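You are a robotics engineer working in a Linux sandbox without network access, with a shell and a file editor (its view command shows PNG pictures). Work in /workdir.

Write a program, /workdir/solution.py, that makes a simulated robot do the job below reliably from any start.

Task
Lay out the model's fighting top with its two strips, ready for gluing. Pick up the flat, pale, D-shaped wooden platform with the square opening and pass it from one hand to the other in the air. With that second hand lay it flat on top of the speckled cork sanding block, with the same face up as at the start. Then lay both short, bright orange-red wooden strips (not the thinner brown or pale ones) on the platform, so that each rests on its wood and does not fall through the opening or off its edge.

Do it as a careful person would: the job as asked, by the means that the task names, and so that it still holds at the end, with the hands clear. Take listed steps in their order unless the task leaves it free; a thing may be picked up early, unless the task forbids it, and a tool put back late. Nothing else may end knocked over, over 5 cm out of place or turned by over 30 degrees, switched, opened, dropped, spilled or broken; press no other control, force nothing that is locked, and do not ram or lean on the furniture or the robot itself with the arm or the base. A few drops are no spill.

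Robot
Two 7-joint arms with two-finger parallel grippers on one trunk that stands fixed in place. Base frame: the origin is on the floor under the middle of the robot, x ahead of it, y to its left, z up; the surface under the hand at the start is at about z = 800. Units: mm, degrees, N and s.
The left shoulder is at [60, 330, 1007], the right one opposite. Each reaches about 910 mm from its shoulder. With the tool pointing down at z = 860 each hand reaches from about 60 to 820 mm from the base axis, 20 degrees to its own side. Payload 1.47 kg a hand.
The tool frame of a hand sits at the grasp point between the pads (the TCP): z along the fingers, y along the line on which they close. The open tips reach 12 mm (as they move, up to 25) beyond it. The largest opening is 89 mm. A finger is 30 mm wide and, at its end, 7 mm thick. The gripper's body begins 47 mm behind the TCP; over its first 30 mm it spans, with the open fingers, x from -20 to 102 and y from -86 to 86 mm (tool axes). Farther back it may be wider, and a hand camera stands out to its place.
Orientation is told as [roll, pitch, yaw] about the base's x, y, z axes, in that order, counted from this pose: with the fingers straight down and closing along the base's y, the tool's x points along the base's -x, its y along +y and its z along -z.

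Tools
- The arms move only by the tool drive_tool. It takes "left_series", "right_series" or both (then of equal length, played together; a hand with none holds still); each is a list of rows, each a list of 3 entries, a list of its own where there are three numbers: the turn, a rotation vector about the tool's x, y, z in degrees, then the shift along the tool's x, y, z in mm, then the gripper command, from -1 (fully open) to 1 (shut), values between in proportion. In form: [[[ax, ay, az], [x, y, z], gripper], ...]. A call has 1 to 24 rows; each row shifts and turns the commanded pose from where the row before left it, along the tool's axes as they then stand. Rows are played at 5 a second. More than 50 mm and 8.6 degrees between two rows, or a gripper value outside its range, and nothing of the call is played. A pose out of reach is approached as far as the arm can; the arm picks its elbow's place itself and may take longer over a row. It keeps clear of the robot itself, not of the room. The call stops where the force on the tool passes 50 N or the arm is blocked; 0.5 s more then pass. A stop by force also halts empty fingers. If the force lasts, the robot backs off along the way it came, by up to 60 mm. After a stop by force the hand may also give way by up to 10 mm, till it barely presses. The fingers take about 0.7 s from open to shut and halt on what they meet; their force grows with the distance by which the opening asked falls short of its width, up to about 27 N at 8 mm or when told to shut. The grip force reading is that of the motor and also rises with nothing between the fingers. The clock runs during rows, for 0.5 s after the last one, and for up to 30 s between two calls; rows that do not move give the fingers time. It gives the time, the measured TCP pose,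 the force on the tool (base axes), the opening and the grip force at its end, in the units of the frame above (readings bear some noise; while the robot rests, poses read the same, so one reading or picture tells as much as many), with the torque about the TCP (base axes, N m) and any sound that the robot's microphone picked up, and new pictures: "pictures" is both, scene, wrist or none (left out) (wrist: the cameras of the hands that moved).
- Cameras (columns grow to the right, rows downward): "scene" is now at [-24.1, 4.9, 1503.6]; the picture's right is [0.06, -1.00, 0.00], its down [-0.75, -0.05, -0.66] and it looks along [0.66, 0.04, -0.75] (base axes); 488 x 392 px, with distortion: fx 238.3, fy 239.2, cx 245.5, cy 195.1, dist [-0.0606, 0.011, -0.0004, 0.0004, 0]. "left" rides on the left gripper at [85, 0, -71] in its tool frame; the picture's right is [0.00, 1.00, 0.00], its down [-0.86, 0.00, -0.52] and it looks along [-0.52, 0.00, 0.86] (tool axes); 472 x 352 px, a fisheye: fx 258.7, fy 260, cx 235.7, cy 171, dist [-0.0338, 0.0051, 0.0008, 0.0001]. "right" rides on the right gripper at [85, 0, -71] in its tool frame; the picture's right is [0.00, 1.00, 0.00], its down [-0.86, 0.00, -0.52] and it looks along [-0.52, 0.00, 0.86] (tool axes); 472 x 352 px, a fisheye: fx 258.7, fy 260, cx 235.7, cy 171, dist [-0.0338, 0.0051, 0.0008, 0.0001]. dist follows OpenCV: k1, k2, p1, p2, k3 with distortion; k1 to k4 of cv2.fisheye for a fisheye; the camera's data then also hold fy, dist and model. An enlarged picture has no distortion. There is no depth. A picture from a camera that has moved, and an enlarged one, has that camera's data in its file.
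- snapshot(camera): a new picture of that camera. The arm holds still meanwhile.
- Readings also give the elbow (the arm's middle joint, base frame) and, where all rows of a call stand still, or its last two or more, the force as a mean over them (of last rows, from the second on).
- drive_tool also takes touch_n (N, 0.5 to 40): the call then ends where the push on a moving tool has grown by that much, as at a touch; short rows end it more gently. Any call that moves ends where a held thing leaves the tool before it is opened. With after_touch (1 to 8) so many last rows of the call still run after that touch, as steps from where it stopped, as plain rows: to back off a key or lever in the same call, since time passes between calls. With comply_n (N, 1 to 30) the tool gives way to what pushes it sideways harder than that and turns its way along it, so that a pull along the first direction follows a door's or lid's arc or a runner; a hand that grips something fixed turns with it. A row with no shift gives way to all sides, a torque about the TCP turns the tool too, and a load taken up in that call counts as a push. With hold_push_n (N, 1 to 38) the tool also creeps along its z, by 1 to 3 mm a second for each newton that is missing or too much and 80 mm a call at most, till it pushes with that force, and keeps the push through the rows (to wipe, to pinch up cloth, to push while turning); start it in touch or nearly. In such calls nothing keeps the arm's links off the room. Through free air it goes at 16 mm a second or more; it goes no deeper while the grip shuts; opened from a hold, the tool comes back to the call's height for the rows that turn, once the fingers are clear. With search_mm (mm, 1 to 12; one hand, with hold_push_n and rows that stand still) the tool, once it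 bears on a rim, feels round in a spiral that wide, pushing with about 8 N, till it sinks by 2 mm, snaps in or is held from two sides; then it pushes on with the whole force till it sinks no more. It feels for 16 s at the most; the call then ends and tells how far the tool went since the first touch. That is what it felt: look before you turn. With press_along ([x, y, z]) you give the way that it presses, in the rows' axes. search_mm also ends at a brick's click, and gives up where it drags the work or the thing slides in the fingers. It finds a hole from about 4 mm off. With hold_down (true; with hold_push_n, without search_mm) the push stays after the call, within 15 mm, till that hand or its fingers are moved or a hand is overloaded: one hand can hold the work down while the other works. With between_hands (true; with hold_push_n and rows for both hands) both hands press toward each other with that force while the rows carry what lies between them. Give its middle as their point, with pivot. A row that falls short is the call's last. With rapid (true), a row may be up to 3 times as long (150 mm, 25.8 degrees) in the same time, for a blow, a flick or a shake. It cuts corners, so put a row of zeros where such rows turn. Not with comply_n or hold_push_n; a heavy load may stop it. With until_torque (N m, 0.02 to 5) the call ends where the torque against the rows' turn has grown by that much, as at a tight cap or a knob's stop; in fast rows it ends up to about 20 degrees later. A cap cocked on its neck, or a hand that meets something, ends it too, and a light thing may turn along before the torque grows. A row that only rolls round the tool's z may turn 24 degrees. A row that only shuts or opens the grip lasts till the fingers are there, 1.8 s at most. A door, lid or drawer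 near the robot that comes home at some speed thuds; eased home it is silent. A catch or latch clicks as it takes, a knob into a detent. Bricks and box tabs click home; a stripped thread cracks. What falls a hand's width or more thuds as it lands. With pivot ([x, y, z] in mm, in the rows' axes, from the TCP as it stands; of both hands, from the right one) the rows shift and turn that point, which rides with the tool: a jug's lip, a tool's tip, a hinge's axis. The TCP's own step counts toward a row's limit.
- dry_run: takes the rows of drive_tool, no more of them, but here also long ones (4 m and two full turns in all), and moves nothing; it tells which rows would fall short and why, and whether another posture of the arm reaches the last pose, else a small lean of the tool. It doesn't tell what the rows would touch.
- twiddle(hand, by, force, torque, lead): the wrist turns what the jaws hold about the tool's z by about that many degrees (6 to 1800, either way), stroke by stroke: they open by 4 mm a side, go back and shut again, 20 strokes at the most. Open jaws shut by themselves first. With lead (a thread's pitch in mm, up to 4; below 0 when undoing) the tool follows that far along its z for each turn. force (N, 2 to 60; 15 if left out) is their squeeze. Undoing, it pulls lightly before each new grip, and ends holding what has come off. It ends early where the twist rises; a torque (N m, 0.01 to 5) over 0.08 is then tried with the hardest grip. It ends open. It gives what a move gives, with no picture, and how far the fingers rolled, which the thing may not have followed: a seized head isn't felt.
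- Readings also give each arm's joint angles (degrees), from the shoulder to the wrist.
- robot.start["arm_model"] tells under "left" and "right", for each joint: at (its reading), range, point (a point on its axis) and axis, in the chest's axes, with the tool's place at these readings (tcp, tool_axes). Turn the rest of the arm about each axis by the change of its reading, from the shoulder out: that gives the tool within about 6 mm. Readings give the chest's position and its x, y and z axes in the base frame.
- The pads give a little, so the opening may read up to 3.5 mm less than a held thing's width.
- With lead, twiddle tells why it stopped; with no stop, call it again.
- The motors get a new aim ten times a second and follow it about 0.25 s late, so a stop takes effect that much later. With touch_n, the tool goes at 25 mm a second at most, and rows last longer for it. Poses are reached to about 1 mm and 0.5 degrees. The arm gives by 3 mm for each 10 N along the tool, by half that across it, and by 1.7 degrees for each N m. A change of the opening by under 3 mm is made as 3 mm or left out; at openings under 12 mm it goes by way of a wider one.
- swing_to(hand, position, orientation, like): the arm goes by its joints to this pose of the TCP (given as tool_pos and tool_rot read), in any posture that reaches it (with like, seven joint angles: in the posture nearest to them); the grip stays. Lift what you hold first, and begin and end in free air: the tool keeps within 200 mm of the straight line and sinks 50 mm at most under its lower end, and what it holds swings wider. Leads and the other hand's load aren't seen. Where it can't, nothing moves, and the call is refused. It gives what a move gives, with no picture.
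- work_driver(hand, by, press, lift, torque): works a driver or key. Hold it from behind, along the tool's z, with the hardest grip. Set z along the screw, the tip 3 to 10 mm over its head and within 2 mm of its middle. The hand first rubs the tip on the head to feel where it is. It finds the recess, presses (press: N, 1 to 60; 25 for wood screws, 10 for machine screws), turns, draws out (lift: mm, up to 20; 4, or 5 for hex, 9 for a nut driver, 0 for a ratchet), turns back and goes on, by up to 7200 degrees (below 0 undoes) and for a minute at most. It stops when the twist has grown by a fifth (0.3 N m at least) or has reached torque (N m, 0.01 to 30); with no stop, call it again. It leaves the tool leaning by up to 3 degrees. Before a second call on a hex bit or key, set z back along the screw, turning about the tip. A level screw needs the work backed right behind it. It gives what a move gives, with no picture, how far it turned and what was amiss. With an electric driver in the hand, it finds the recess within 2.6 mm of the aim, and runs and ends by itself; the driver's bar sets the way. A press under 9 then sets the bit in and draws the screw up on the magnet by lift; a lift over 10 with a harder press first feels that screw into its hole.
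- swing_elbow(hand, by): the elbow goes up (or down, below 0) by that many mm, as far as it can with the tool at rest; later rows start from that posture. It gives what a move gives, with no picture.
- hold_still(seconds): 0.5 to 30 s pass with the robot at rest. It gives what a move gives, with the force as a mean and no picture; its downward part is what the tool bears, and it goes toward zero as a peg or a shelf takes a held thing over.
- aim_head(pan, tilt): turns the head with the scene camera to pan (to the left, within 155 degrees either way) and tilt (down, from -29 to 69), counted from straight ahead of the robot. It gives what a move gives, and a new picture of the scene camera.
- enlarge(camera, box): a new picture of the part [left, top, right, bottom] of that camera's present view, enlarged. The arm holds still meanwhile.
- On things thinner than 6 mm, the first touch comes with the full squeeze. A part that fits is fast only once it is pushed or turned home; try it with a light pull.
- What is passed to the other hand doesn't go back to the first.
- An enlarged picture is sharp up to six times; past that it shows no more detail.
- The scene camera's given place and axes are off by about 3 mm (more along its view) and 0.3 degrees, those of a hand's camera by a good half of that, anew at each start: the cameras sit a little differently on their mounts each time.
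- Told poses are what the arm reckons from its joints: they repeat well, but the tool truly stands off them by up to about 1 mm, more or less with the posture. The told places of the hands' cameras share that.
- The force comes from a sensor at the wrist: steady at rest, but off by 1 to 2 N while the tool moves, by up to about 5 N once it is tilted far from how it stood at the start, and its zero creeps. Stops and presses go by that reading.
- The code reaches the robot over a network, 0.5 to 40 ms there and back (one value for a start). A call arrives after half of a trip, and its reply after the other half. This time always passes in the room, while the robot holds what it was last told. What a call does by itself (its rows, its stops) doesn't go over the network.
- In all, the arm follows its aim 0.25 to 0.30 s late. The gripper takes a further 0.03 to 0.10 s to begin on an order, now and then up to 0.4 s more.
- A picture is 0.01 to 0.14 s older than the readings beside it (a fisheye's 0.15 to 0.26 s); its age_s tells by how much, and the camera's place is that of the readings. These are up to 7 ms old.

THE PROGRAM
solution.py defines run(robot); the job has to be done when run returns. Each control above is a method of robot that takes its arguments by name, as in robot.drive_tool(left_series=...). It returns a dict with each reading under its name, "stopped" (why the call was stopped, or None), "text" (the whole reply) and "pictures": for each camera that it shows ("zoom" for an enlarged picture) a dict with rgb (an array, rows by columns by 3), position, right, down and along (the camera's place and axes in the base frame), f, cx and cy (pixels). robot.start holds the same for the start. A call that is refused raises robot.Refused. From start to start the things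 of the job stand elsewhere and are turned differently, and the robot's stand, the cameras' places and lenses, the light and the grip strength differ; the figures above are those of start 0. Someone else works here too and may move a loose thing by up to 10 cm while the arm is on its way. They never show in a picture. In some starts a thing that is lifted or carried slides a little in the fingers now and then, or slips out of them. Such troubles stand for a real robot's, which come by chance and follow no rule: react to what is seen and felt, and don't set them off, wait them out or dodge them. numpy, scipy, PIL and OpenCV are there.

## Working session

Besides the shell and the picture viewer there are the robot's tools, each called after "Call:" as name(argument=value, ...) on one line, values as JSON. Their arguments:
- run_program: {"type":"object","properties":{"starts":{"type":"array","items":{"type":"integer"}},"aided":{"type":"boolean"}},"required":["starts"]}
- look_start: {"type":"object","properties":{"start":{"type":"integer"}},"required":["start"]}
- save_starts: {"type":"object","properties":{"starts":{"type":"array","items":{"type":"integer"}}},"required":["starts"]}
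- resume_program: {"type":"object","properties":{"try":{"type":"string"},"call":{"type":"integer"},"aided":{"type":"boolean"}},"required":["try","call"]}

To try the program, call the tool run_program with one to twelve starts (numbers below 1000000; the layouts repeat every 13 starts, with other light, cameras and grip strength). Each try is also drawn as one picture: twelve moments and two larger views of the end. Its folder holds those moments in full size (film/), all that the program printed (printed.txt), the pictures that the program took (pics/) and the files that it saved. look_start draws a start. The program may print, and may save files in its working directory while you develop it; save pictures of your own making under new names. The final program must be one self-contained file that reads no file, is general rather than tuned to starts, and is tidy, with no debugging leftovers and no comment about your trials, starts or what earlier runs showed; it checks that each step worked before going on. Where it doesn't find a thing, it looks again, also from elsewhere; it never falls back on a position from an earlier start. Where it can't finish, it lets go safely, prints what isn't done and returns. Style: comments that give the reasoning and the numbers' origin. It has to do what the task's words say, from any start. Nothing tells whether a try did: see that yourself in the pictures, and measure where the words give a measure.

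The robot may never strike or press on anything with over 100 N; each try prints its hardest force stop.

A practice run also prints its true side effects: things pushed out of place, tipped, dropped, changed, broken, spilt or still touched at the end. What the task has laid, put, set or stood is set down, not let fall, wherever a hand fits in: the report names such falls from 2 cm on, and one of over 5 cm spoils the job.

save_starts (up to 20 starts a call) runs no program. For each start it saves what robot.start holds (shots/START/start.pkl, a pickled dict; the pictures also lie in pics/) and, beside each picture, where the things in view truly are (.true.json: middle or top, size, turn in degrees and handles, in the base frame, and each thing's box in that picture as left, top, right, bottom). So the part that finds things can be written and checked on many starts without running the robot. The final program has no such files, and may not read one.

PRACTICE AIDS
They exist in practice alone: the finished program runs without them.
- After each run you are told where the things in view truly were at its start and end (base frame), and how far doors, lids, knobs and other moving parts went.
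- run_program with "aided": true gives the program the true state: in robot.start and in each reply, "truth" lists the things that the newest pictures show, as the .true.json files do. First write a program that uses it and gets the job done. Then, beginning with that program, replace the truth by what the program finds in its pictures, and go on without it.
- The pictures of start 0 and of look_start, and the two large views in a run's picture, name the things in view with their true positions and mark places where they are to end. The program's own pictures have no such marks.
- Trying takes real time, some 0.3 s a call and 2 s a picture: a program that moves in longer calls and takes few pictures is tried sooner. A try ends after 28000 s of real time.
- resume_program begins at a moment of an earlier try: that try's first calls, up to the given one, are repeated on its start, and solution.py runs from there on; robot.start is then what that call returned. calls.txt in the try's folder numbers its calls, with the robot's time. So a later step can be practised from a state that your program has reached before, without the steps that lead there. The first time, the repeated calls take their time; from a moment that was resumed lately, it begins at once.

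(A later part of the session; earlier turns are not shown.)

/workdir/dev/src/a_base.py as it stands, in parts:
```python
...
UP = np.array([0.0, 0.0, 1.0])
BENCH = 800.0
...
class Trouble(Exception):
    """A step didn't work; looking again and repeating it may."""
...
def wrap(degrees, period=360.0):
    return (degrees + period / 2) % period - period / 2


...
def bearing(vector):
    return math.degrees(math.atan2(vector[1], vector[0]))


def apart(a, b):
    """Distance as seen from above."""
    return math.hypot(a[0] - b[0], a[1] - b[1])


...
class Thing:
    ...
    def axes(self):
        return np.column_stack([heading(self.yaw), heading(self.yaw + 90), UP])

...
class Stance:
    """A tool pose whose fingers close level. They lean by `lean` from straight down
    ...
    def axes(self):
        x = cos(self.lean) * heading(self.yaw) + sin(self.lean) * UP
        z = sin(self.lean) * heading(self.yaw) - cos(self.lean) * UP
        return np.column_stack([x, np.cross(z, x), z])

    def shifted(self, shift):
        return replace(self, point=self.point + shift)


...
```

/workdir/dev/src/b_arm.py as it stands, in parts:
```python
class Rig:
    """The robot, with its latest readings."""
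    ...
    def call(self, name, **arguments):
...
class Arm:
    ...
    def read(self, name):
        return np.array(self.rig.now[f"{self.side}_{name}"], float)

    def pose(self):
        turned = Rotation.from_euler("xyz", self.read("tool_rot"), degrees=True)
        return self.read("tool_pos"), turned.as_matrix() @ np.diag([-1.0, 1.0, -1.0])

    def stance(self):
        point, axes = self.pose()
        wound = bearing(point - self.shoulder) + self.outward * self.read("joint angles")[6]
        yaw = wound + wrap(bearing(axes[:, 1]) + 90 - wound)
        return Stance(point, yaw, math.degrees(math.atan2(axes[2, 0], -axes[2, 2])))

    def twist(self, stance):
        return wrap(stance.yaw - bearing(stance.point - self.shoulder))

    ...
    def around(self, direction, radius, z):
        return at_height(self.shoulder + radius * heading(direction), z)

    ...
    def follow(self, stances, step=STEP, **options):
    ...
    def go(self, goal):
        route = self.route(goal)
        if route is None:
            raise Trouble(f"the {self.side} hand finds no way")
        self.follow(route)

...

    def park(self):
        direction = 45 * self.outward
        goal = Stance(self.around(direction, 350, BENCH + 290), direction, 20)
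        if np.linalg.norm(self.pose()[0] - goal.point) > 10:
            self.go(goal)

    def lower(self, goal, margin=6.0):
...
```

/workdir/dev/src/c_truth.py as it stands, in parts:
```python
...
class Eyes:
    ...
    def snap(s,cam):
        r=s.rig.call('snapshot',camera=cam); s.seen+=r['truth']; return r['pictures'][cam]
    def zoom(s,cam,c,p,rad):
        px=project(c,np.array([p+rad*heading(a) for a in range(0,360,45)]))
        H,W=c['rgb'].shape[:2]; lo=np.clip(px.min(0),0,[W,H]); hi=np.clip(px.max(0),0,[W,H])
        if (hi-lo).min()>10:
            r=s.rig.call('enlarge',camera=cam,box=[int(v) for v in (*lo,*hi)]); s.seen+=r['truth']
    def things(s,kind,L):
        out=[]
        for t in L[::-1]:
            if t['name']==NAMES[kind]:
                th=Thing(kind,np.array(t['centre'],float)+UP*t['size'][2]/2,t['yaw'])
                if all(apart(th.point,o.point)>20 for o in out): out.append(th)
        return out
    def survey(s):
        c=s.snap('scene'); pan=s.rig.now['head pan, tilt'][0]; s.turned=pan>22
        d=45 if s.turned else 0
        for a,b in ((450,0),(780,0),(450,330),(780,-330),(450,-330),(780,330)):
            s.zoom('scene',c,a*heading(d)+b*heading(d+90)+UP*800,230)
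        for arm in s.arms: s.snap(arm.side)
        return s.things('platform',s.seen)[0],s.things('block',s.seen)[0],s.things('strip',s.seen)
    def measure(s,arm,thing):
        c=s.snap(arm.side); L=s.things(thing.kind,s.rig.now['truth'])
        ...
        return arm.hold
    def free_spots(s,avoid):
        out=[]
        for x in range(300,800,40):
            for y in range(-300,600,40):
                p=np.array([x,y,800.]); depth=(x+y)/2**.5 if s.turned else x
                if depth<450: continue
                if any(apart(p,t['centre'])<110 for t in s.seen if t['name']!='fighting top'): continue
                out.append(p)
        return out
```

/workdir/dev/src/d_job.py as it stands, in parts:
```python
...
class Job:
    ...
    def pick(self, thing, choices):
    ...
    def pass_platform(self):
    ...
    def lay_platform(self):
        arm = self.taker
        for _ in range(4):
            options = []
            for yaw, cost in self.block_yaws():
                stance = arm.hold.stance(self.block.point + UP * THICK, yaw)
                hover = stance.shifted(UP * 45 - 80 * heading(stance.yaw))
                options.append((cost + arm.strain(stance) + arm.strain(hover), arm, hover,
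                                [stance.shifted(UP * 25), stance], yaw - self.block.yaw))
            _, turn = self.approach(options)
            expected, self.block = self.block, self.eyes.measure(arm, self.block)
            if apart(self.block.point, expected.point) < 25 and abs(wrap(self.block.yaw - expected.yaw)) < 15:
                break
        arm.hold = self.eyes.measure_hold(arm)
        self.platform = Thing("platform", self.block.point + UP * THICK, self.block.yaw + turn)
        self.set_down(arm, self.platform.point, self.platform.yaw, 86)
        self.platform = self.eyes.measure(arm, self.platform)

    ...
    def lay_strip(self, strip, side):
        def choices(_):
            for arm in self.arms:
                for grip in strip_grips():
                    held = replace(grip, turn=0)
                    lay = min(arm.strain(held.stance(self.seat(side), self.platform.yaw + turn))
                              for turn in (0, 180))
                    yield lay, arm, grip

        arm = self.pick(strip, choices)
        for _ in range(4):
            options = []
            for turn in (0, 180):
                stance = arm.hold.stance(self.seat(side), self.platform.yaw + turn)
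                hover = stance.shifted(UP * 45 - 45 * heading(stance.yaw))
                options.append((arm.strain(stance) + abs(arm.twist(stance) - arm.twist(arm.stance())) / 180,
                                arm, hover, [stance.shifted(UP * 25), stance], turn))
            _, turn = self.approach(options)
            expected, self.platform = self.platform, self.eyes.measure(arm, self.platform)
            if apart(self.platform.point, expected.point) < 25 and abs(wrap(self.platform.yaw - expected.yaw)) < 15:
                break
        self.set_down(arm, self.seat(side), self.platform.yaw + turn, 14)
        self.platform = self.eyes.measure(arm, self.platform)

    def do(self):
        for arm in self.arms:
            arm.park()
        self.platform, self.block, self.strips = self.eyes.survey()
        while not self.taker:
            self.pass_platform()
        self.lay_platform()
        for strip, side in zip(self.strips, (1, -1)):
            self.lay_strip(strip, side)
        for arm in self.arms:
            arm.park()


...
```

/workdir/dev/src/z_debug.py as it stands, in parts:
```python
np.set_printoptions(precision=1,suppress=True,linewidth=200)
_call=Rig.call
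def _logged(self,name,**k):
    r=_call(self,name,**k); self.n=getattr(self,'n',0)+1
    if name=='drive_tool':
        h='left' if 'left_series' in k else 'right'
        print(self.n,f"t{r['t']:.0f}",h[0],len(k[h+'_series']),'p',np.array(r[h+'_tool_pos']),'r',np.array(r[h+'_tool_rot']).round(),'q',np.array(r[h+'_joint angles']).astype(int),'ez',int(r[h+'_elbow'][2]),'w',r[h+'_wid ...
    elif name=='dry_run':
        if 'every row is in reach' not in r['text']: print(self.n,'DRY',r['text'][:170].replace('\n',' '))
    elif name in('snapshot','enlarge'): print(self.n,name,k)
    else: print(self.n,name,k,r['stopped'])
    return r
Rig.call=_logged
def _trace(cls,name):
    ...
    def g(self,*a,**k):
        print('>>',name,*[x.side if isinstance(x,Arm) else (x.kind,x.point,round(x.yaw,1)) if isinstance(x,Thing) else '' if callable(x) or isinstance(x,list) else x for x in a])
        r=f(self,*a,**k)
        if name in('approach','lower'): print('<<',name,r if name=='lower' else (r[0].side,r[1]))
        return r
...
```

View /tmp/m.png

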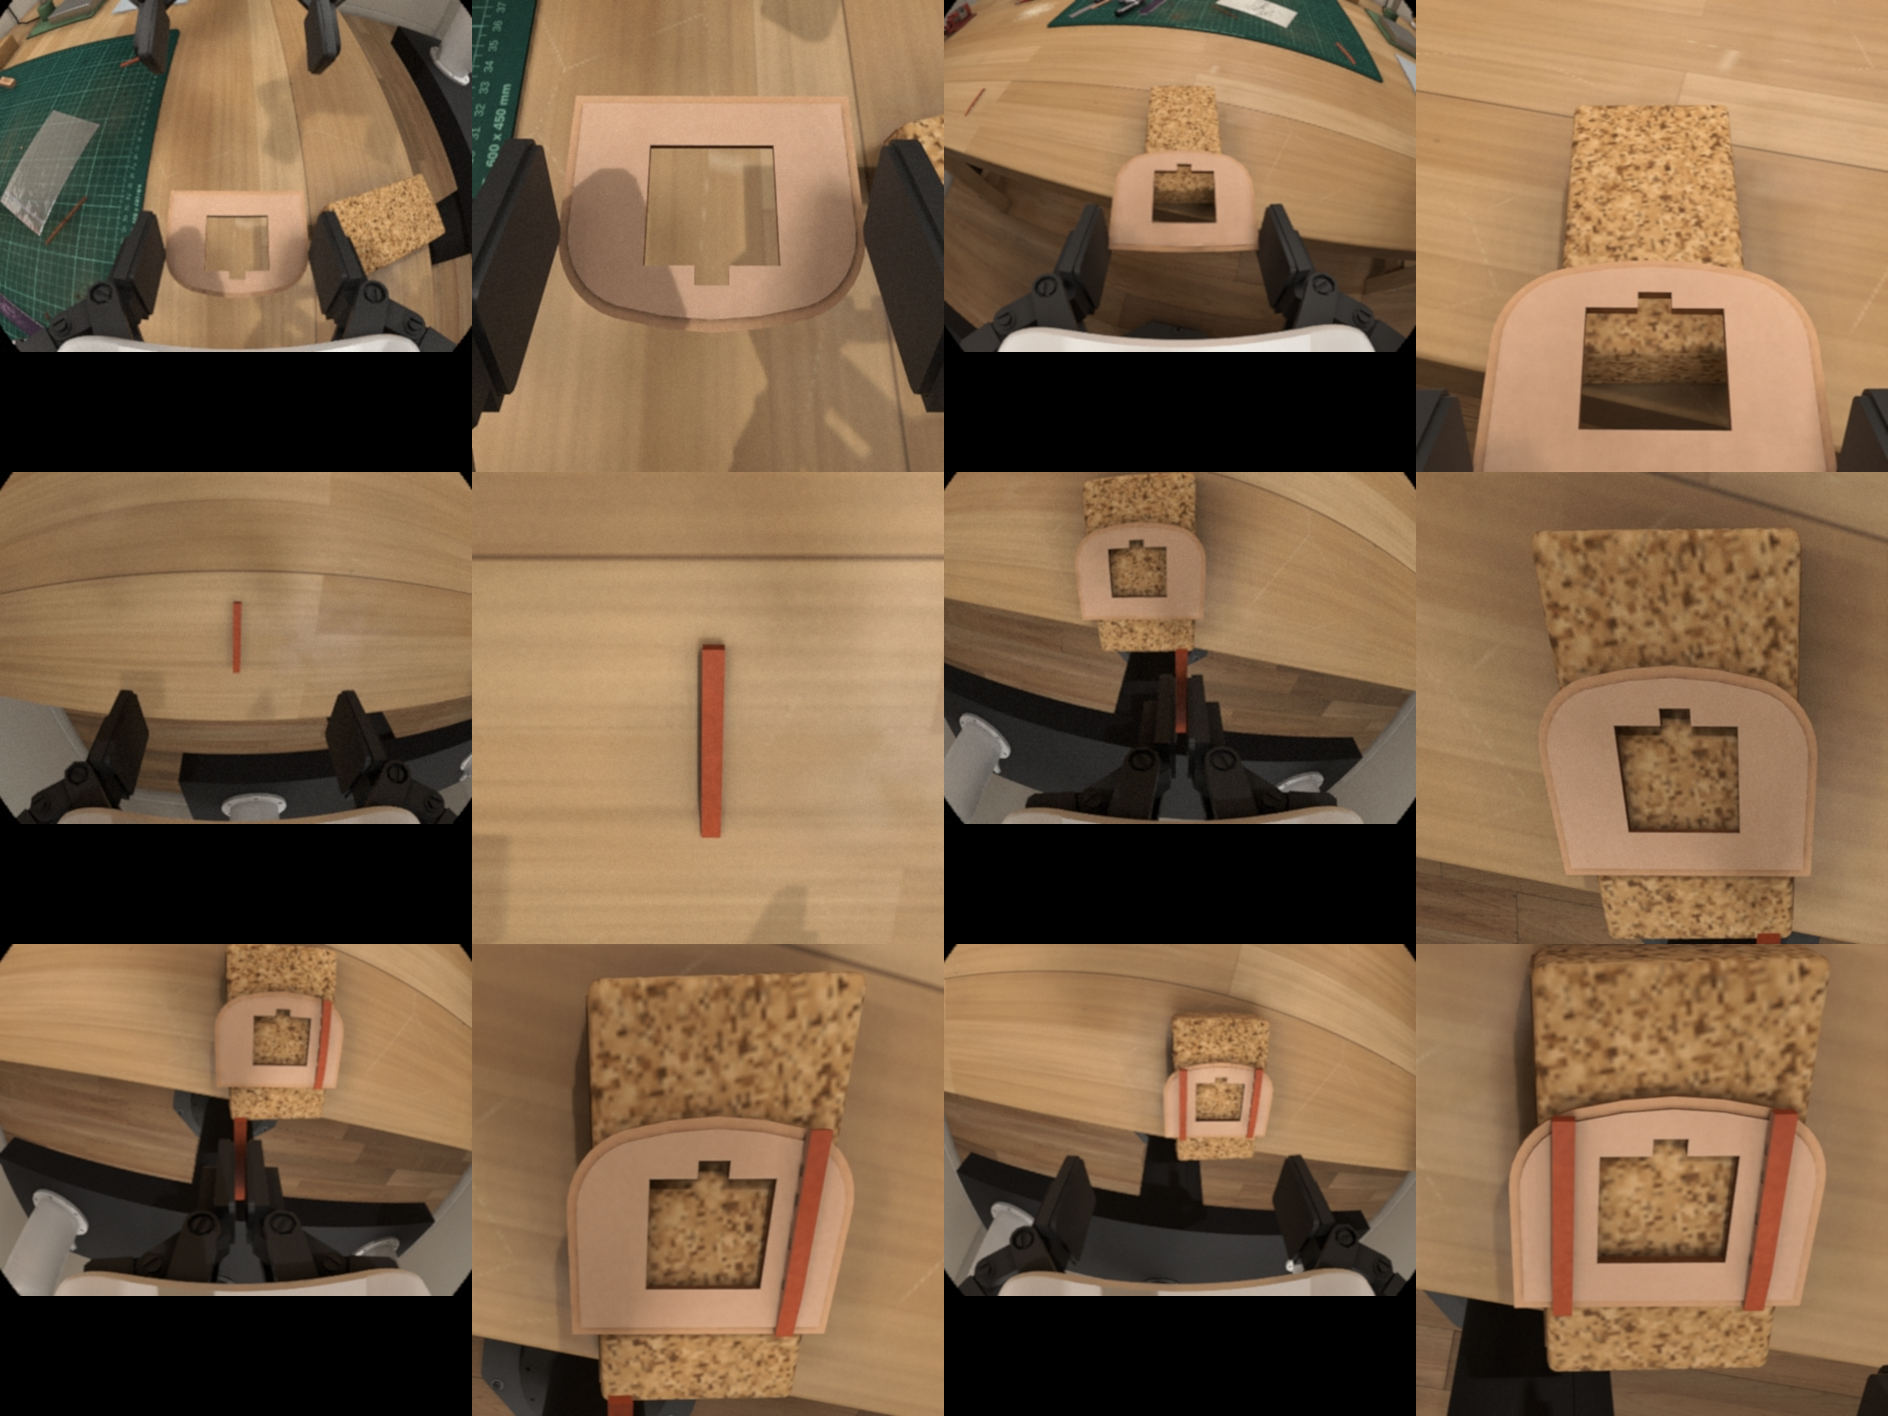

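```bash
cd /workdir/dev/src; python3 - <<'E'
import re
s=open('b_arm.py').read()
s=s.replace('''        wound = bearing(point - self.shoulder) + self.outward * self.read("joint angles")[6]
        yaw = wound + wrap(bearing(axes[:, 1]) + 90 - wound)
''','''        radial = bearing(point - self.shoulder)
        yaw = radial + wrap(bearing(axes[:, 1]) + 90 - radial)
''')
s=s.replace('''    def park(self):
        direction = 45 * self.outward
        goal = Stance(self.around(direction, 350, BENCH + 290), direction, 20)
        if np.linalg.norm(self.pose()[0] - goal.point) > 10:
            self.go(goal)
''','''    def swing(self, goal):
        here = self.stance()
        if here.point[2] < BENCH + 170:
            radial = here.point - self.shoulder
            clear = self.around(bearing(radial), np.clip(apart(radial, (0, 0)) - 60, 300, 640), BENCH + 190)
            self.follow([here.shifted(UP * max(0, self.TRAVEL - here.point[2])), replace(here, point=clear)])
        radial = bearing(goal.point - self.shoulder)
        like = [-self.outward * radial, -45, 0, 135, 0, 65, self.outward * self.twist(goal)]
        angles = Rotation.from_matrix(goal.axes @ np.diag([-1, 1, -1])).as_euler("xyz", degrees=True)
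        stopped = self.rig.call("swing_to", hand=self.side, position=goal.point.tolist(),
                                orientation=angles.tolist(), like=like)["stopped"]
        if stopped:
            raise Trouble(f"the {self.side} hand didn't arrive ({stopped})")

    def park(self):
        direction = 45 * self.outward
        goal = Stance(self.around(direction, 350, BENCH + 290), direction, 20)
        if np.linalg.norm(self.pose()[0] - goal.point) > 10:
            try:
                self.swing(goal)
            except Trouble as t:
                print('SWING FAILED', t)
                self.go(goal)
''')
open('b_arm.py','w').write(s)
s=open('d_job.py').read()
s=s.replace("UP * 45 - 80 * heading","UP * 45 - 50 * heading").replace("UP * 45 - 45 * heading","UP * 45 - 30 * heading")
s=s.replace('''        while not self.taker:
            self.pass_platform()
        self.lay_platform()
        for strip, side in zip(self.strips, (1, -1)):
            self.lay_strip(strip, side)
''','''        def again(f):
            for _ in range(3):
                try:
                    return f()
                except Trouble as t:
                    print('TROUBLE', t)
                    for arm in self.arms:
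                        self.eyes.snap(arm.side)
        for _ in range(2):
            if not self.taker:
                again(self.pass_platform)
        again(self.lay_platform)
        for strip, side in zip(self.strips, (1, -1)):
            again(lambda: self.lay_strip(strip, side))
''')
s=s.replace('''        arm = self.pick(strip, choices)
''','''        arm = self.pick(strip, choices)
        self.eyes.held_strip(arm)
''')
open('d_job.py','w').write(s)
s=open('c_truth.py').read()
s=s.replace('''    def free_spots''','''    def held_strip(s,arm):
        c=s.snap(arm.side); p,R=arm.pose(); s.zoom(arm.side,c,p+R@arm.hold.offset,45)
    def free_spots''')
s=s.replace('''        for arm in s.arms: s.snap(arm.side)
''','''        for arm in s.arms: s.snap(arm.side)
        print('survey',[(t.point,t.yaw) for t in s.things('strip',s.seen)])
''')
open('c_truth.py','w').write(s)
s=open('z_debug.py').read()
s=s.replace('''    else: print(self.n,name,k,r['stopped'])
''','''    elif name=='swing_to':
        h=k['hand']; print(self.n,f"t{r['t']:.0f}",'SWING',h,'p',np.array(r[h+'_tool_pos']),'q',np.array(r[h+'_joint angles']).astype(int),'ez',int(r[h+'_elbow'][2]),r['stopped'])
    else: print(self.n,name,k,r['stopped'])
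    if r.get('pictures') and 'truth' in r:
        import pickle
        with open('log.pkl','ab') as f: pickle.dump(dict(n=self.n,name=name,args=k,pic=list(r['pictures'].values())[0],truth=r['truth'],now={a:b for a,b in self.now.items() if a not in('pictures','truth','text','arm_model')},tag=_TAG[-1]),f)
''')
s=s.replace("_call=Rig.call","_call=Rig.call; _TAG=['']")
s=s.replace("        r=f(self,*a,**k)\n","        _TAG.append(name)\n        try: r=f(self,*a,**k)\n        finally: _TAG.pop()\n")
open('z_debug.py','w').write(s)
E
cat a_base.py b_arm.py c_truth.py d_job.py z_debug.py > ../../solution.py
```

```text
(no output)
```

Call:
run_program(starts=[4,9,12,1], aided=true)

```text
start 4: the program ran to its end; ended at 173 s after 147 calls; force stops 0; side effects: none; picture: runs/014_start4/film.png
truly, at the start (base frame, mm): fighting top middle [781.0, 97.0, 805.0], turned -86.0 degrees; sanding block middle [452.0, -43.0, 815.0], turned -163.0 degrees; notched trestletree middle [887.0, -166.0, 805.0], turned 91.0 degrees; notched trestletree middle [585.0, 405.0, 802.0], turned -116.0 degrees; pin vice middle [721.0, 191.0, 810.0], turned -22.0 degrees; walnut batten middle [741.0, 37.0, 804.0], turned -129.0 degrees; glue tube middle [748.0, 206.0, 807.0], turned -141.0 degrees; marker cap middle [755.0, 276.0, 807.0], turned 156.0 degrees; empty zip bag middle [796.0, -20.0, 804.0], its own corners [[774.0, 56.0, 804.0], [729.0, -71.0, 804.0], [816.0, -102.0, 804.0], [861.0, 24.0, 804.0]], 100% lying open; steel rule middle [761.0, 270.0, 803.0], turned 151.0 degrees; nail file middle [782.0, 149.0, 805.0], turned -12.0 degrees; black bottle cap middle [789.0, 175.0, 807.0], turned -90.0 degrees; paper scrap middle [795.0, 198.0,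 804.0], its own corners [[770.0, 210.0, 803.0], [774.0, 163.0, 803.0], [834.0, 188.0, 804.0], [815.0, 219.0, 806.0]], 100% lying open
truly, at the end (base frame, mm): fighting top middle [452.0, -41.0, 832.0], turned -164.0 degrees; sanding block middle [452.0, -43.0, 815.0], turned -163.0 degrees; notched trestletree middle [446.0, -19.0, 835.0], turned 15.0 degrees; notched trestletree middle [458.0, -63.0, 835.0], turned -165.0 degrees
truly, parts that move: drill switch turns from -12 (shut) to 12 (open) degrees: -12 at the start, -12 to -12 on the way, -12 at the end; drill chuck turns from 0 (shut) to 360 (open) degrees: 0 at the start, 0 to 0 on the way, 0 at the end; drill quill slides from 0 (shut) to 30 (open) mm: -0 at the start, -0 to -0 on the way, -0 at the end
 2  72  14  45   2  20 -23] ez 1046 w 20.4 F [-0.3  2.5 -1.9] 
126 t148 r 11 p [ 906.9 -180.   831.1] r [  -0.   45. -157.] q [  2  73  14  44   2  19 -23] ez 1042 w 20.4 F [-0.2  2.5 -0.9] TOUCH
127 t149 r 2 p [ 906.9 -180.   831.1] r [  -0.   45. -157.] q [  2  73  15  44   2  19 -23] ez 1042 w 20.4 F [-0.5  2.6 -1.3] 
<< lower -0.8899745070049221
128 t150 r 3 p [ 906.4 -179.6  831.1] r [  -0.   45. -157.] q [  2  73  15  44   2  19 -24] ez 1041 w 20.9 F [-0.6  2.3 -1.7] 
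129 t151 r 1 p [ 906.4 -179.5  831.1] r [   0.   45. -156.] q [  2  73  14  44   2  19 -24] ez 1043 w 4.8 F [-0.6  2.3 -1.7] 
130 t153 r 5 p [ 906.2 -179.3  885.8] r [  -0.   45. -157.] q [  2  67  14  45   2  24 -22] ez 1072 w 4.8 F [-0.4  2.4 -1.6] 
131 snapshot {'camera': 'right'}
132 enlarge {'camera': 'right', 'box': [156, 160, 312, 314]}
>> approach 
134 t157 r 17 p [409.5 -31.6 905.7] r [   0.   45. -164.] q [107   6 -42 143  90 -29 -47] ez 1294 w 4.8 F [-0.4  2.1 -1.9] 
<< approach ('right', 180)
135 snapshot {'camera': 'right'}
136 enlarge {'camera': 'right', 'box': [193, 124, 336, 267]}
  measure platform [453.  -43.  833.5] -164.0
>> set_down right [445.1 -20.8 836.5] 16.0 14
137 t158 r 5 p [438.6 -21.8 886.8] r [  -0.   45. -164.] q [102  13 -42 143  76 -23 -33] ez 1283 w 4.8 F [-0.4  2.4 -1.8] 
>> lower Stance(point=array([438.3, -22.8, 861.7]), yaw=16.0, lean=45)
138 t160 r 4 p [438.3 -23.1 870.7] r [   0.   45. -164.] q [ 99  15 -39 145  66 -24 -23] ez 1279 w 4.8 F [-0.4  2.1 -1.8] 
139 t163 r 15 p [439.3 -22.5 861.1] r [   0.   45. -164.] q [ 96  16 -36 146  61 -24 -18] ez 1275 w 4.8 F [-0.5  2.4 -1.4] TOUCH
140 t164 r 2 p [439.3 -22.5 861.1] r [   0.   45. -164.] q [ 96  16 -36 146  61 -24 -18] ez 1275 w 4.8 F [-0.2  2.2 -1.5] 
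<< lower -0.6238549824465736
141 t164 r 1 p [439.3 -22.5 861.3] r [   0.   45. -164.] q [ 96  16 -36 146  61 -24 -18] ez 1275 w 13.9 F [-0.4  2.3 -1. ] 
142 t166 r 5 p [438.7 -22.8 916.9] r [   0.   45. -164.] q [104   9 -44 135 100 -24 -61] ez 1288 w 13.9 F [-0.3  2.3 -1.9] 
143 t167 r 1 p [438.7 -22.8 916.9] r [   0.   45. -164.] q [104   9 -44 135 100 -24 -61] ez 1288 w 88.8 F [-0.5  2.3 -1.9] 
144 snapshot {'camera': 'right'}
145 enlarge {'camera': 'right', 'box': [192, 166, 330, 304]}
  measure platform [452.  -41.  833.5] -164.0
146 t169 r 6 p [392.2 -61.1 989.1] r [   0.   45. -164.] q [109 -13 -40 137 109 -44 -78] ez 1301 w 88.8 F [-0.2  2.2 -1.8] 
147 t173 SWING right p [ 306.7 -577.8 1089.5] q [-47 -41   1 138   2  63  -1] ez 1261 None

start 9: the program ran to its end; ended at 131 s after 110 calls; force stops 0; side effects: none; picture: runs/014_start9/film.png
truly, at the start (base frame, mm): fighting top middle [483.0, 621.0, 805.0], turned -41.0 degrees; sanding block middle [374.0, 303.0, 815.0], turned 90.0 degrees; notched trestletree middle [786.0, 495.0, 805.0], turned -158.0 degrees; notched trestletree middle [123.0, 467.0, 802.0], turned 171.0 degrees; marker cap middle [338.0, 730.0, 807.0], turned -159.0 degrees; steel rule middle [346.0, 729.0, 803.0], turned -164.0 degrees; glue tube cap middle [364.0, 677.0, 810.0], turned -96.0 degrees; pin vice middle [375.0, 645.0, 810.0], turned 23.0 degrees; glue tube middle [383.0, 675.0, 807.0], turned -96.0 degrees; flat marker middle [391.0, 750.0, 807.0], turned -159.0 degrees; lime strip middle [405.0, 734.0, 804.0], turned -164.0 degrees; pencil middle [229.0, 937.0, 804.0], turned -41.0 degrees; paper scrap middle [422.0, 703.0, 804.0], its own corners [[396.0, 693.0, 803.0], [432.0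, 663.0, 803.0], [457.0, 723.0, 804.0], [421.0, 731.0, 806.0]], 100% lying open; narrow lime strip middle [430.0, 735.0, 804.0], turned -164.0 degrees; black bottle cap middle [434.0, 682.0, 807.0], turned -45.0 degrees; thread hank middle [431.0, 795.0, 804.0], turned -45.0 degrees
truly, at the end (base frame, mm): fighting top middle [371.0, 304.0, 832.0], turned -90.0 degrees; sanding block middle [374.0, 304.0, 815.0], turned 90.0 degrees; notched trestletree middle [349.0, 302.0, 835.0], turned 90.0 degrees; notched trestletree middle [395.0, 302.0, 835.0], turned 91.0 degrees; pin vice middle [375.0, 645.0, 810.0], turned 23.0 degrees; glue tube middle [383.0, 675.0, 807.0], turned -96.0 degrees; steel rule middle [346.0, 729.0, 803.0], turned -164.0 degrees; nail file middle [447.0, 658.0, 805.0], turned 33.0 degrees; paper scrap middle [422.0, 703.0, 804.0], its own corners [[396.0, 693.0, 803.0], [432.0, 663.0, 803.0], [457.0, 723.0, 804.0], [421.0, 731.0, 806.0]], 100% lying open; lime strip middle [405.0, 734.0, 804.0], turned -164.0 degrees; flat marker middle [391.0, 750.0, 807.0], turned -159.0 degrees; walnut batten middle [497.0, 551.0, 804.0], turned -84.0 degrees; narrow lime strip middle [430.0, 735.0, 804.0], turned -164.0 degrees; abrasive paper middle [489.0, 774.0, 808.0], its own corners [[433.0, 790.0, 811.0], [457.0, 725.0, 812.0], [539.0, 797.0, 813.0], [513.0, 835.0, 803.0]], 95% lying open; empty zip bag middle [577.0, 549.0, 804.0], its own corners [[508.0, 587.0, 804.0], [565.0, 465.0, 804.0], [649.0, 505.0, 804.0], [591.0, 627.0, 804.0]], 100% lying open; crosstree middle [557.0, 711.0, 804.0], turned -5.0 degrees
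truly, parts that move: drill switch turns from -12 (shut) to 12 (open) degrees: -12 at the start, -12 to -12 on the way, -12 at the end; drill chuck turns from 0 (shut) to 360 (open) degrees: 0 at the start, 0 to 0 on the way, 0 at the end; drill quill slides from 0 (shut) to 30 (open) mm: -0 at the start, -0 to -0 on the way, -0 at the end
 82   45   27  -14] ez 1149 w 20.0 F [ 0.1 -0.2 -0.1] 
89 t106 l 11 p [785.6 494.4 831.6] r [  -0.   30. -158.] q [-163  -54  141   82   45   27  -15] ez 1144 w 19.6 F [-0.1 -0.3  0.2] TOUCH
90 t107 l 2 p [785.7 494.5 831.6] r [  -0.   30. -158.] q [-163  -54  141   82   45   27  -15] ez 1144 w 20.0 F [-0.2 -0.5 -0.1] 
<< lower -1.3025691067648495
91 t108 l 3 p [785.6 494.7 831.6] r [  -0.   30. -158.] q [-163  -54  141   81   45   27  -14] ez 1145 w 20.0 F [ 0.  -0.2 -0.1] 
92 t109 l 1 p [784.7 495.1 831.7] r [   0.   30. -158.] q [-163  -54  141   82   46   27  -15] ez 1146 w 4.8 F [ 0.  -0.4 -0.4] 
93 t110 l 5 p [784.4 495.3 886.8] r [   0.   30. -158.] q [-160  -49  137   81   43   32  -13] ez 1165 w 4.8 F [ 0.3 -0.4 -0.5] 
94 snapshot {'camera': 'left'}
95 enlarge {'camera': 'left', 'box': [155, 157, 314, 306]}
>> approach 
97 t115 l 19 p [350.2 332.5 907. ] r [-0. 30. 90.] q [-154   34  135  154    7   58 -106] ez 1271 w 4.8 F [ 0.3 -0.3  0.2] 
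<< approach ('left', 180)
98 snapshot {'camera': 'left'}
99 enlarge {'camera': 'left', 'box': [128, 102, 281, 257]}
  measure platform [373.  304.  833.5] -90.0
>> set_down left [349.5 302.5 836.5] 90.0 14
100 t116 l 5 p [348.9 303.3 887.3] r [ 0. 30. 90.] q [-151   33  136  157    9   52 -104] ez 1273 w 4.8 F [ 0.3 -0.3  0.4] 
>> lower Stance(point=array([349.5, 303.1, 862.6]), yaw=270.0, lean=30)
101 t118 l 4 p [349.3 303.4 871.7] r [ 0. 30. 90.] q [-150   30  135  159   10   49 -107] ez 1277 w 4.8 F [ 0.5 -0.5  0.2] 
102 t121 l 16 p [350.4 302.9 861.8] r [-0. 30. 90.] q [-148   29  133  159   11   47 -108] ez 1280 w 4.8 F [ 0.4 -0.3  0.4] TOUCH
103 t122 l 2 p [350.4 302.9 861.8] r [-0. 30. 90.] q [-148   29  133  159   11   47 -108] ez 1280 w 4.8 F [ 0.3 -0.3  0.2] 
<< lower -0.776640583884955
104 t123 l 1 p [350.5 303.  862.1] r [-0. 30. 90.] q [-148   29  133  159   11   47 -108] ez 1279 w 14.1 F [ 0.5 -0.2  1. ] 
105 t124 l 5 p [350.6 302.9 916.9] r [ 0. 30. 90.] q [-152   36  139  155    8   58 -101] ez 1267 w 14.1 F [ 0.3 -0.4  0.1] 
106 t126 l 1 p [350.6 302.9 916.9] r [ 0. 30. 90.] q [-152   36  139  155    8   58 -101] ez 1267 w 88.9 F [ 0.3 -0.4  0.2] 
107 snapshot {'camera': 'left'}
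108 enlarge {'camera': 'left', 'box': [136, 144, 281, 286]}
  measure platform [371.  304.  833.5] -90.0
109 t127 l 5 p [358.  302.1 990.5] r [-0. 30. 90.] q [-150   41  141  146    5   68  -92] ez 1253 w 88.9 F [ 0.4 -0.2 -0.2] 
110 t131 SWING left p [ 307.1  577.1 1089.8] q [-48 -41   2 138   2  62  -1] ez 1260 None

start 12: the program ran to its end; ended at 127 s after 112 calls; force stops 0; side effects: none; picture: runs/014_start12/film.png
truly, at the start (base frame, mm): fighting top middle [389.0, 573.0, 805.0], turned -135.0 degrees; sanding block middle [374.0, 408.0, 815.0], turned -120.0 degrees; notched trestletree middle [716.0, 500.0, 805.0], turned -105.0 degrees; notched trestletree middle [246.0, 368.0, 802.0], turned -34.0 degrees; walnut batten middle [462.0, 586.0, 804.0], turned -84.0 degrees; pin vice middle [339.0, 680.0, 810.0], turned 23.0 degrees; nail file middle [412.0, 694.0, 805.0], turned 33.0 degrees; empty zip bag middle [541.0, 585.0, 804.0], its own corners [[472.0, 622.0, 804.0], [530.0, 501.0, 804.0], [613.0, 540.0, 804.0], [556.0, 662.0, 804.0]], 100% lying open; glue tube middle [348.0, 710.0, 807.0], turned -96.0 degrees; glue tube cap middle [329.0, 712.0, 810.0], turned -96.0 degrees; black bottle cap middle [398.0, 717.0, 807.0], turned -45.0 degrees; paper scrap middle [386.0, 738.0, 804.0], its own corners [[360.0, 729.0, 803.0], [397.0, 698.0, 803.0], [421.0, 758.0, 804.0], [385.0, 767.0, 806.0]], 100% lying open; lime strip middle [370.0, 769.0, 804.0], turned -164.0 degrees; narrow lime strip middle [395.0, 770.0, 804.0], turned -164.0 degrees; marker cap middle [303.0, 765.0, 807.0], turned -159.0 degrees; steel rule middle [311.0, 765.0, 803.0], turned -164.0 degrees
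truly, at the end (base frame, mm): fighting top middle [374.0, 406.0, 832.0], turned 105.0 degrees; sanding block middle [374.0, 408.0, 815.0], turned -120.0 degrees; notched trestletree middle [399.0, 415.0, 835.0], turned -75.0 degrees; notched trestletree middle [351.0, 402.0, 835.0], turned -75.0 degrees; pin vice middle [339.0, 680.0, 810.0], turned 23.0 degrees; wood chip middle [395.0, 646.0, 804.0], turned -114.0 degrees; wood chip middle [403.0, 661.0, 804.0], turned -12.0 degrees; glue tube middle [348.0, 710.0, 807.0], turned -96.0 degrees; nail file middle [412.0, 694.0, 805.0], turned 33.0 degrees; walnut batten middle [462.0, 586.0, 804.0], turned -84.0 degrees; black bottle cap middle [398.0, 717.0, 807.0], turned -45.0 degrees; paper scrap middle [386.0, 738.0, 804.0], its own corners [[360.0, 729.0, 803.0], [397.0, 698.0, 803.0], [421.0, 758.0, 804.0], [385.0, 767.0, 806.0]], 100% lying open; empty zip bag middle [541.0, 585.0, 804.0], its own corners [[472.0, 622.0, 804.0], [530.0, 501.0, 804.0], [613.0, 540.0, 804.0], [556.0, 662.0, 804.0]], 100% lying open; crosstree middle [521.0, 746.0, 804.0], turned -5.0 degrees; abrasive paper middle [453.0, 809.0, 808.0], its own corners [[398.0, 826.0, 811.0], [421.0, 761.0, 812.0], [504.0, 832.0, 813.0], [478.0, 870.0, 803.0]], 95% lying open; cutting mat middle [555.0, 697.0, 801.0], turned -45.0 degrees
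truly, parts that move: drill switch turns from -12 (shut) to 12 (open) degrees: -12 at the start, -12 to -12 on the way, -12 at the end; drill quill slides from 0 (shut) to 30 (open) mm: -0 at the start, -0 to -0 on the way, -0 at the end; drill chuck turns from 0 (shut) to 360 (open) degrees: 0 at the start, 0 to 0 on the way, 0 at the end
4.4, 831.8]), yaw=75.0, lean=15)
90 t101 l 5 p [716.8 504.  837.4] r [   1.   15. -105.] q [-27  46  23  76 -36  57  83] ez 1173 w 19.5 F [ 0.6 -0.1  0.2] 
91 t104 l 10 p [717.2 503.6 831. ] r [  -0.   15. -105.] q [-26  47  23  75 -36  58  82] ez 1170 w 19.5 F [0.1 0.3 0.6] TOUCH
92 t104 l 2 p [717.1 503.5 831. ] r [  -0.   15. -105.] q [-26  47  23  75 -36  58  82] ez 1170 w 19.5 F [-0.1  0.5  0.4] 
<< lower -0.8114272119414636
93 t106 l 3 p [717.1 504.9 831.1] r [  -0.   15. -105.] q [-26  47  23  75 -36  58  83] ez 1169 w 19.5 F [0.1 0.2 0.6] 
94 t107 l 1 p [717.1 504.8 831.1] r [  -0.   15. -105.] q [-26  47  23  75 -36  58  83] ez 1169 w 4.8 F [0.1 0.  0.3] 
95 t108 l 5 p [717.2 504.8 886.5] r [  -0.   15. -105.] q [-26  43  24  72 -33  64  80] ez 1184 w 4.8 F [0.2 0.2 0.1] 
96 snapshot {'camera': 'left'}
97 enlarge {'camera': 'left', 'box': [156, 152, 320, 296]}
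>> approach 
99 t112 l 12 p [403.3 390.8 905.4] r [  0.  15. -75.] q [-30 -18  27 145  -7  54 105] ez 1300 w 4.8 F [0.5 0.2 0.1] 
<< approach ('left', 180)
100 snapshot {'camera': 'left'}
101 enlarge {'camera': 'left', 'box': [123, 77, 280, 233]}
  measure platform [375.  407.  833.5] 105.0
>> set_down left [397.3 414.5 836.5] 285.0 14
102 t113 l 5 p [395.9 418.5 886.3] r [ -0.  15. -75.] q [-32 -16  25 147 -10  50 103] ez 1300 w 4.8 F [0.4 0.1 0.1] 
>> lower Stance(point=array([396.1, 419. , 861.4]), yaw=465.0, lean=15)
103 t115 l 4 p [396.4 419.2 870.7] r [  0.  15. -75.] q [-32 -15  25 149 -11  46 104] ez 1302 w 4.8 F [0.2 0.4 0.4] 
104 t118 l 16 p [397.2 419.7 860.7] r [  0.  15. -75.] q [-33 -13  25 149 -12  45 105] ez 1303 w 4.8 F [ 0.  -0.1  0.3] TOUCH
105 t118 l 2 p [397.3 419.7 860.6] r [  0.  15. -75.] q [-33 -13  25 149 -12  45 105] ez 1303 w 4.8 F [0.2 0.  0.1] 
<< lower -0.8479011809517942
106 t120 l 1 p [397.  418.8 861.1] r [  0.  15. -75.] q [-33 -13  25 149 -12  45 105] ez 1303 w 14.1 F [0.6 0.2 1.1] 
107 t121 l 5 p [396.7 419.5 915.4] r [  0.  15. -75.] q [-31 -20  23 145  -8  55 100] ez 1298 w 14.1 F [0.6 0.6 0.4] 
108 t122 l 1 p [396.7 419.5 915.3] r [  0.  15. -75.] q [-31 -20  23 145  -8  55 100] ez 1298 w 88.8 F [0.3 0.6 0.2] 
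109 snapshot {'camera': 'left'}
110 enlarge {'camera': 'left', 'box': [130, 123, 273, 258]}
  measure platform [374.  406.  833.5] 105.0
111 t124 l 6 p [349.8 406.1 990.7] r [  0.  15. -75.] q [-27 -35  19 144  -3  70  94] ez 1273 w 88.8 F [ 0.3  0.3 -0.2] 
112 t127 SWING left p [ 307.3  577.6 1090.6] q [-48 -41   2 138   2  63  -2] ez 1260 None

start 1: the program ran to its end; ended at 135 s after 111 calls; force stops 0; side effects: none; picture: runs/014_start1/film.png
truly, at the start (base frame, mm): fighting top middle [731.0, 97.0, 805.0], turned -86.0 degrees; sanding block middle [432.0, 45.0, 815.0], turned 147.0 degrees; notched trestletree middle [782.0, -160.0, 805.0], turned 97.0 degrees; notched trestletree middle [550.0, -52.0, 802.0], turned -150.0 degrees; pin vice middle [671.0, 191.0, 810.0], turned -22.0 degrees; glue tube middle [698.0, 206.0, 807.0], turned -141.0 degrees; walnut batten middle [691.0, 37.0, 804.0], turned -129.0 degrees; marker cap middle [705.0, 276.0, 807.0], turned 156.0 degrees; nail file middle [732.0, 149.0, 805.0], turned -12.0 degrees; steel rule middle [711.0, 270.0, 803.0], turned 151.0 degrees; black bottle cap middle [739.0, 175.0, 807.0], turned -90.0 degrees; paper scrap middle [745.0, 198.0, 804.0], its own corners [[720.0, 210.0, 803.0], [724.0, 163.0, 803.0], [784.0, 188.0, 804.0], [765.0, 219.0, 806.0]], 100% lying open; empty zip bag middle [746.0, -20.0, 804.0], its own corners [[724.0, 56.0, 804.0], [679.0, -71.0, 804.0], [766.0, -102.0, 804.0], [811.0, 24.0, 804.0]], 100% lying open; lime strip middle [756.0, 232.0, 804.0], turned 151.0 degrees; flat marker middle [757.0, 253.0, 807.0], turned 156.0 degrees; narrow lime strip middle [774.0, 215.0, 804.0], turned 151.0 degrees
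truly, at the end (base frame, mm): fighting top middle [432.0, 44.0, 832.0], turned -33.0 degrees; sanding block middle [432.0, 45.0, 815.0], turned 147.0 degrees; notched trestletree middle [420.0, 25.0, 835.0], turned -33.0 degrees; notched trestletree middle [447.0, 63.0, 835.0], turned 147.0 degrees; fore yard middle [635.0, -690.0, 804.0], turned -89.0 degrees
truly, parts that move: drill switch turns from -12 (shut) to 12 (open) degrees: -12 at the start, -12 to -12 on the way, -12 at the end; drill quill slides from 0 (shut) to 30 (open) mm: -0 at the start, -0 to -0 on the way, -0 at the end
-167.2  837.9] r [   0.   45. -113.] q [ -4  51  12  74  47  43 -96] ez 1149 w 28.0 F [ 0.  -0.7  0.5] 
90 t109 r 11 p [ 779.  -167.1  831.5] r [  -0.   45. -113.] q [ -3  52  12  73  46  43 -96] ez 1146 w 28.0 F [ 0.4 -0.6  0.9] TOUCH
91 t110 r 2 p [ 779.  -167.1  831.5] r [  -0.   45. -113.] q [ -3  52  12  73  46  43 -96] ez 1146 w 28.0 F [ 0.3 -0.7  0.6] 
<< lower -0.35109457880582795
92 t111 r 3 p [ 779.1 -166.   831.3] r [  -0.   45. -113.] q [ -3  52  12  73  46  43 -96] ez 1146 w 28.0 F [ 0.  -0.5  0.4] 
93 t112 r 1 p [ 779.2 -165.7  832.5] r [  -0.   45. -113.] q [ -3  52  12  73  46  43 -96] ez 1146 w 5.2 F [0.3 0.  2.8] 
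94 t114 r 5 p [ 779.2 -165.8  886.9] r [   0.   45. -113.] q [ -3  47  11  74  45  46 -92] ez 1169 w 5.2 F [ 0.  -1.   0.7] 
95 snapshot {'camera': 'right'}
96 enlarge {'camera': 'right', 'box': [158, 160, 315, 314]}
>> approach 
98 t118 r 18 p [389.   44.7 906. ] r [  0.  45. 147.] q [ 88  49 -31  75 157 -68 -72] ez 1163 w 5.2 F [ 0.4 -0.5 -0.6] 
<< approach ('right', 0)
99 snapshot {'camera': 'right'}
100 enlarge {'camera': 'right', 'box': [131, 125, 276, 271]}
  measure platform [432.   45.  833.5] -33.0
>> set_down right [420.5  24.5 836.5] -33.0 14
101 t120 r 5 p [415.   28.7 887.2] r [ -0.  45. 147.] q [ 84  49 -28  78 153 -63 -70] ez 1163 w 5.2 F [ 0.1 -0.6 -0.6] 
>> lower Stance(point=array([414.6,  28.3, 861.7]), yaw=-33.0, lean=45)
102 t121 r 4 p [415.   28.5 870.7] r [  0.  45. 147.] q [ 84  50 -28  79 153 -63 -68] ez 1156 w 5.2 F [ 0.2 -0.5 -0.5] 
103 t124 r 15 p [414.4  28.7 862.3] r [ -1.  45. 147.] q [ 84  51 -28  80 153 -61 -67] ez 1154 w 5.2 F [ 0.4 -0.7 -0.2] TOUCH
104 t125 r 2 p [414.5  28.6 862.3] r [ -1.  45. 147.] q [ 84  51 -28  80 153 -61 -67] ez 1154 w 5.2 F [ 0.2 -0.8 -0.5] 
<< lower 0.5761450175533582
105 t126 r 1 p [414.5  28.6 862.4] r [ -1.  45. 147.] q [ 84  51 -28  80 153 -61 -67] ez 1154 w 14.0 F [ 0.3 -0.6 -0.3] 
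106 t127 r 5 p [414.7  28.3 917.1] r [  0.  45. 147.] q [ 82  46 -26  77 151 -67 -71] ez 1175 w 14.0 F [ 0.2 -0.5 -0.8] 
107 t129 r 1 p [414.7  28.3 917. ] r [  0.  45. 147.] q [ 82  46 -26  77 151 -67 -71] ez 1175 w 88.4 F [ 0.2 -0.8 -0.6] 
108 snapshot {'camera': 'right'}
109 enlarge {'camera': 'right', 'box': [136, 167, 276, 306]}
  measure platform [432.   44.  833.5] -33.0
110 t130 r 6 p [371.7 -13.8 990. ] r [ -0.  45. 147.] q [ 92  30 -31  92 148 -70 -69] ez 1237 w 88.4 F [ 0.3 -0.6 -0.8] 
111 t135 SWING right p [ 306.9 -577.7 1089.9] q [-48 -41   2 138   2  63  -1] ez 1260 None
```

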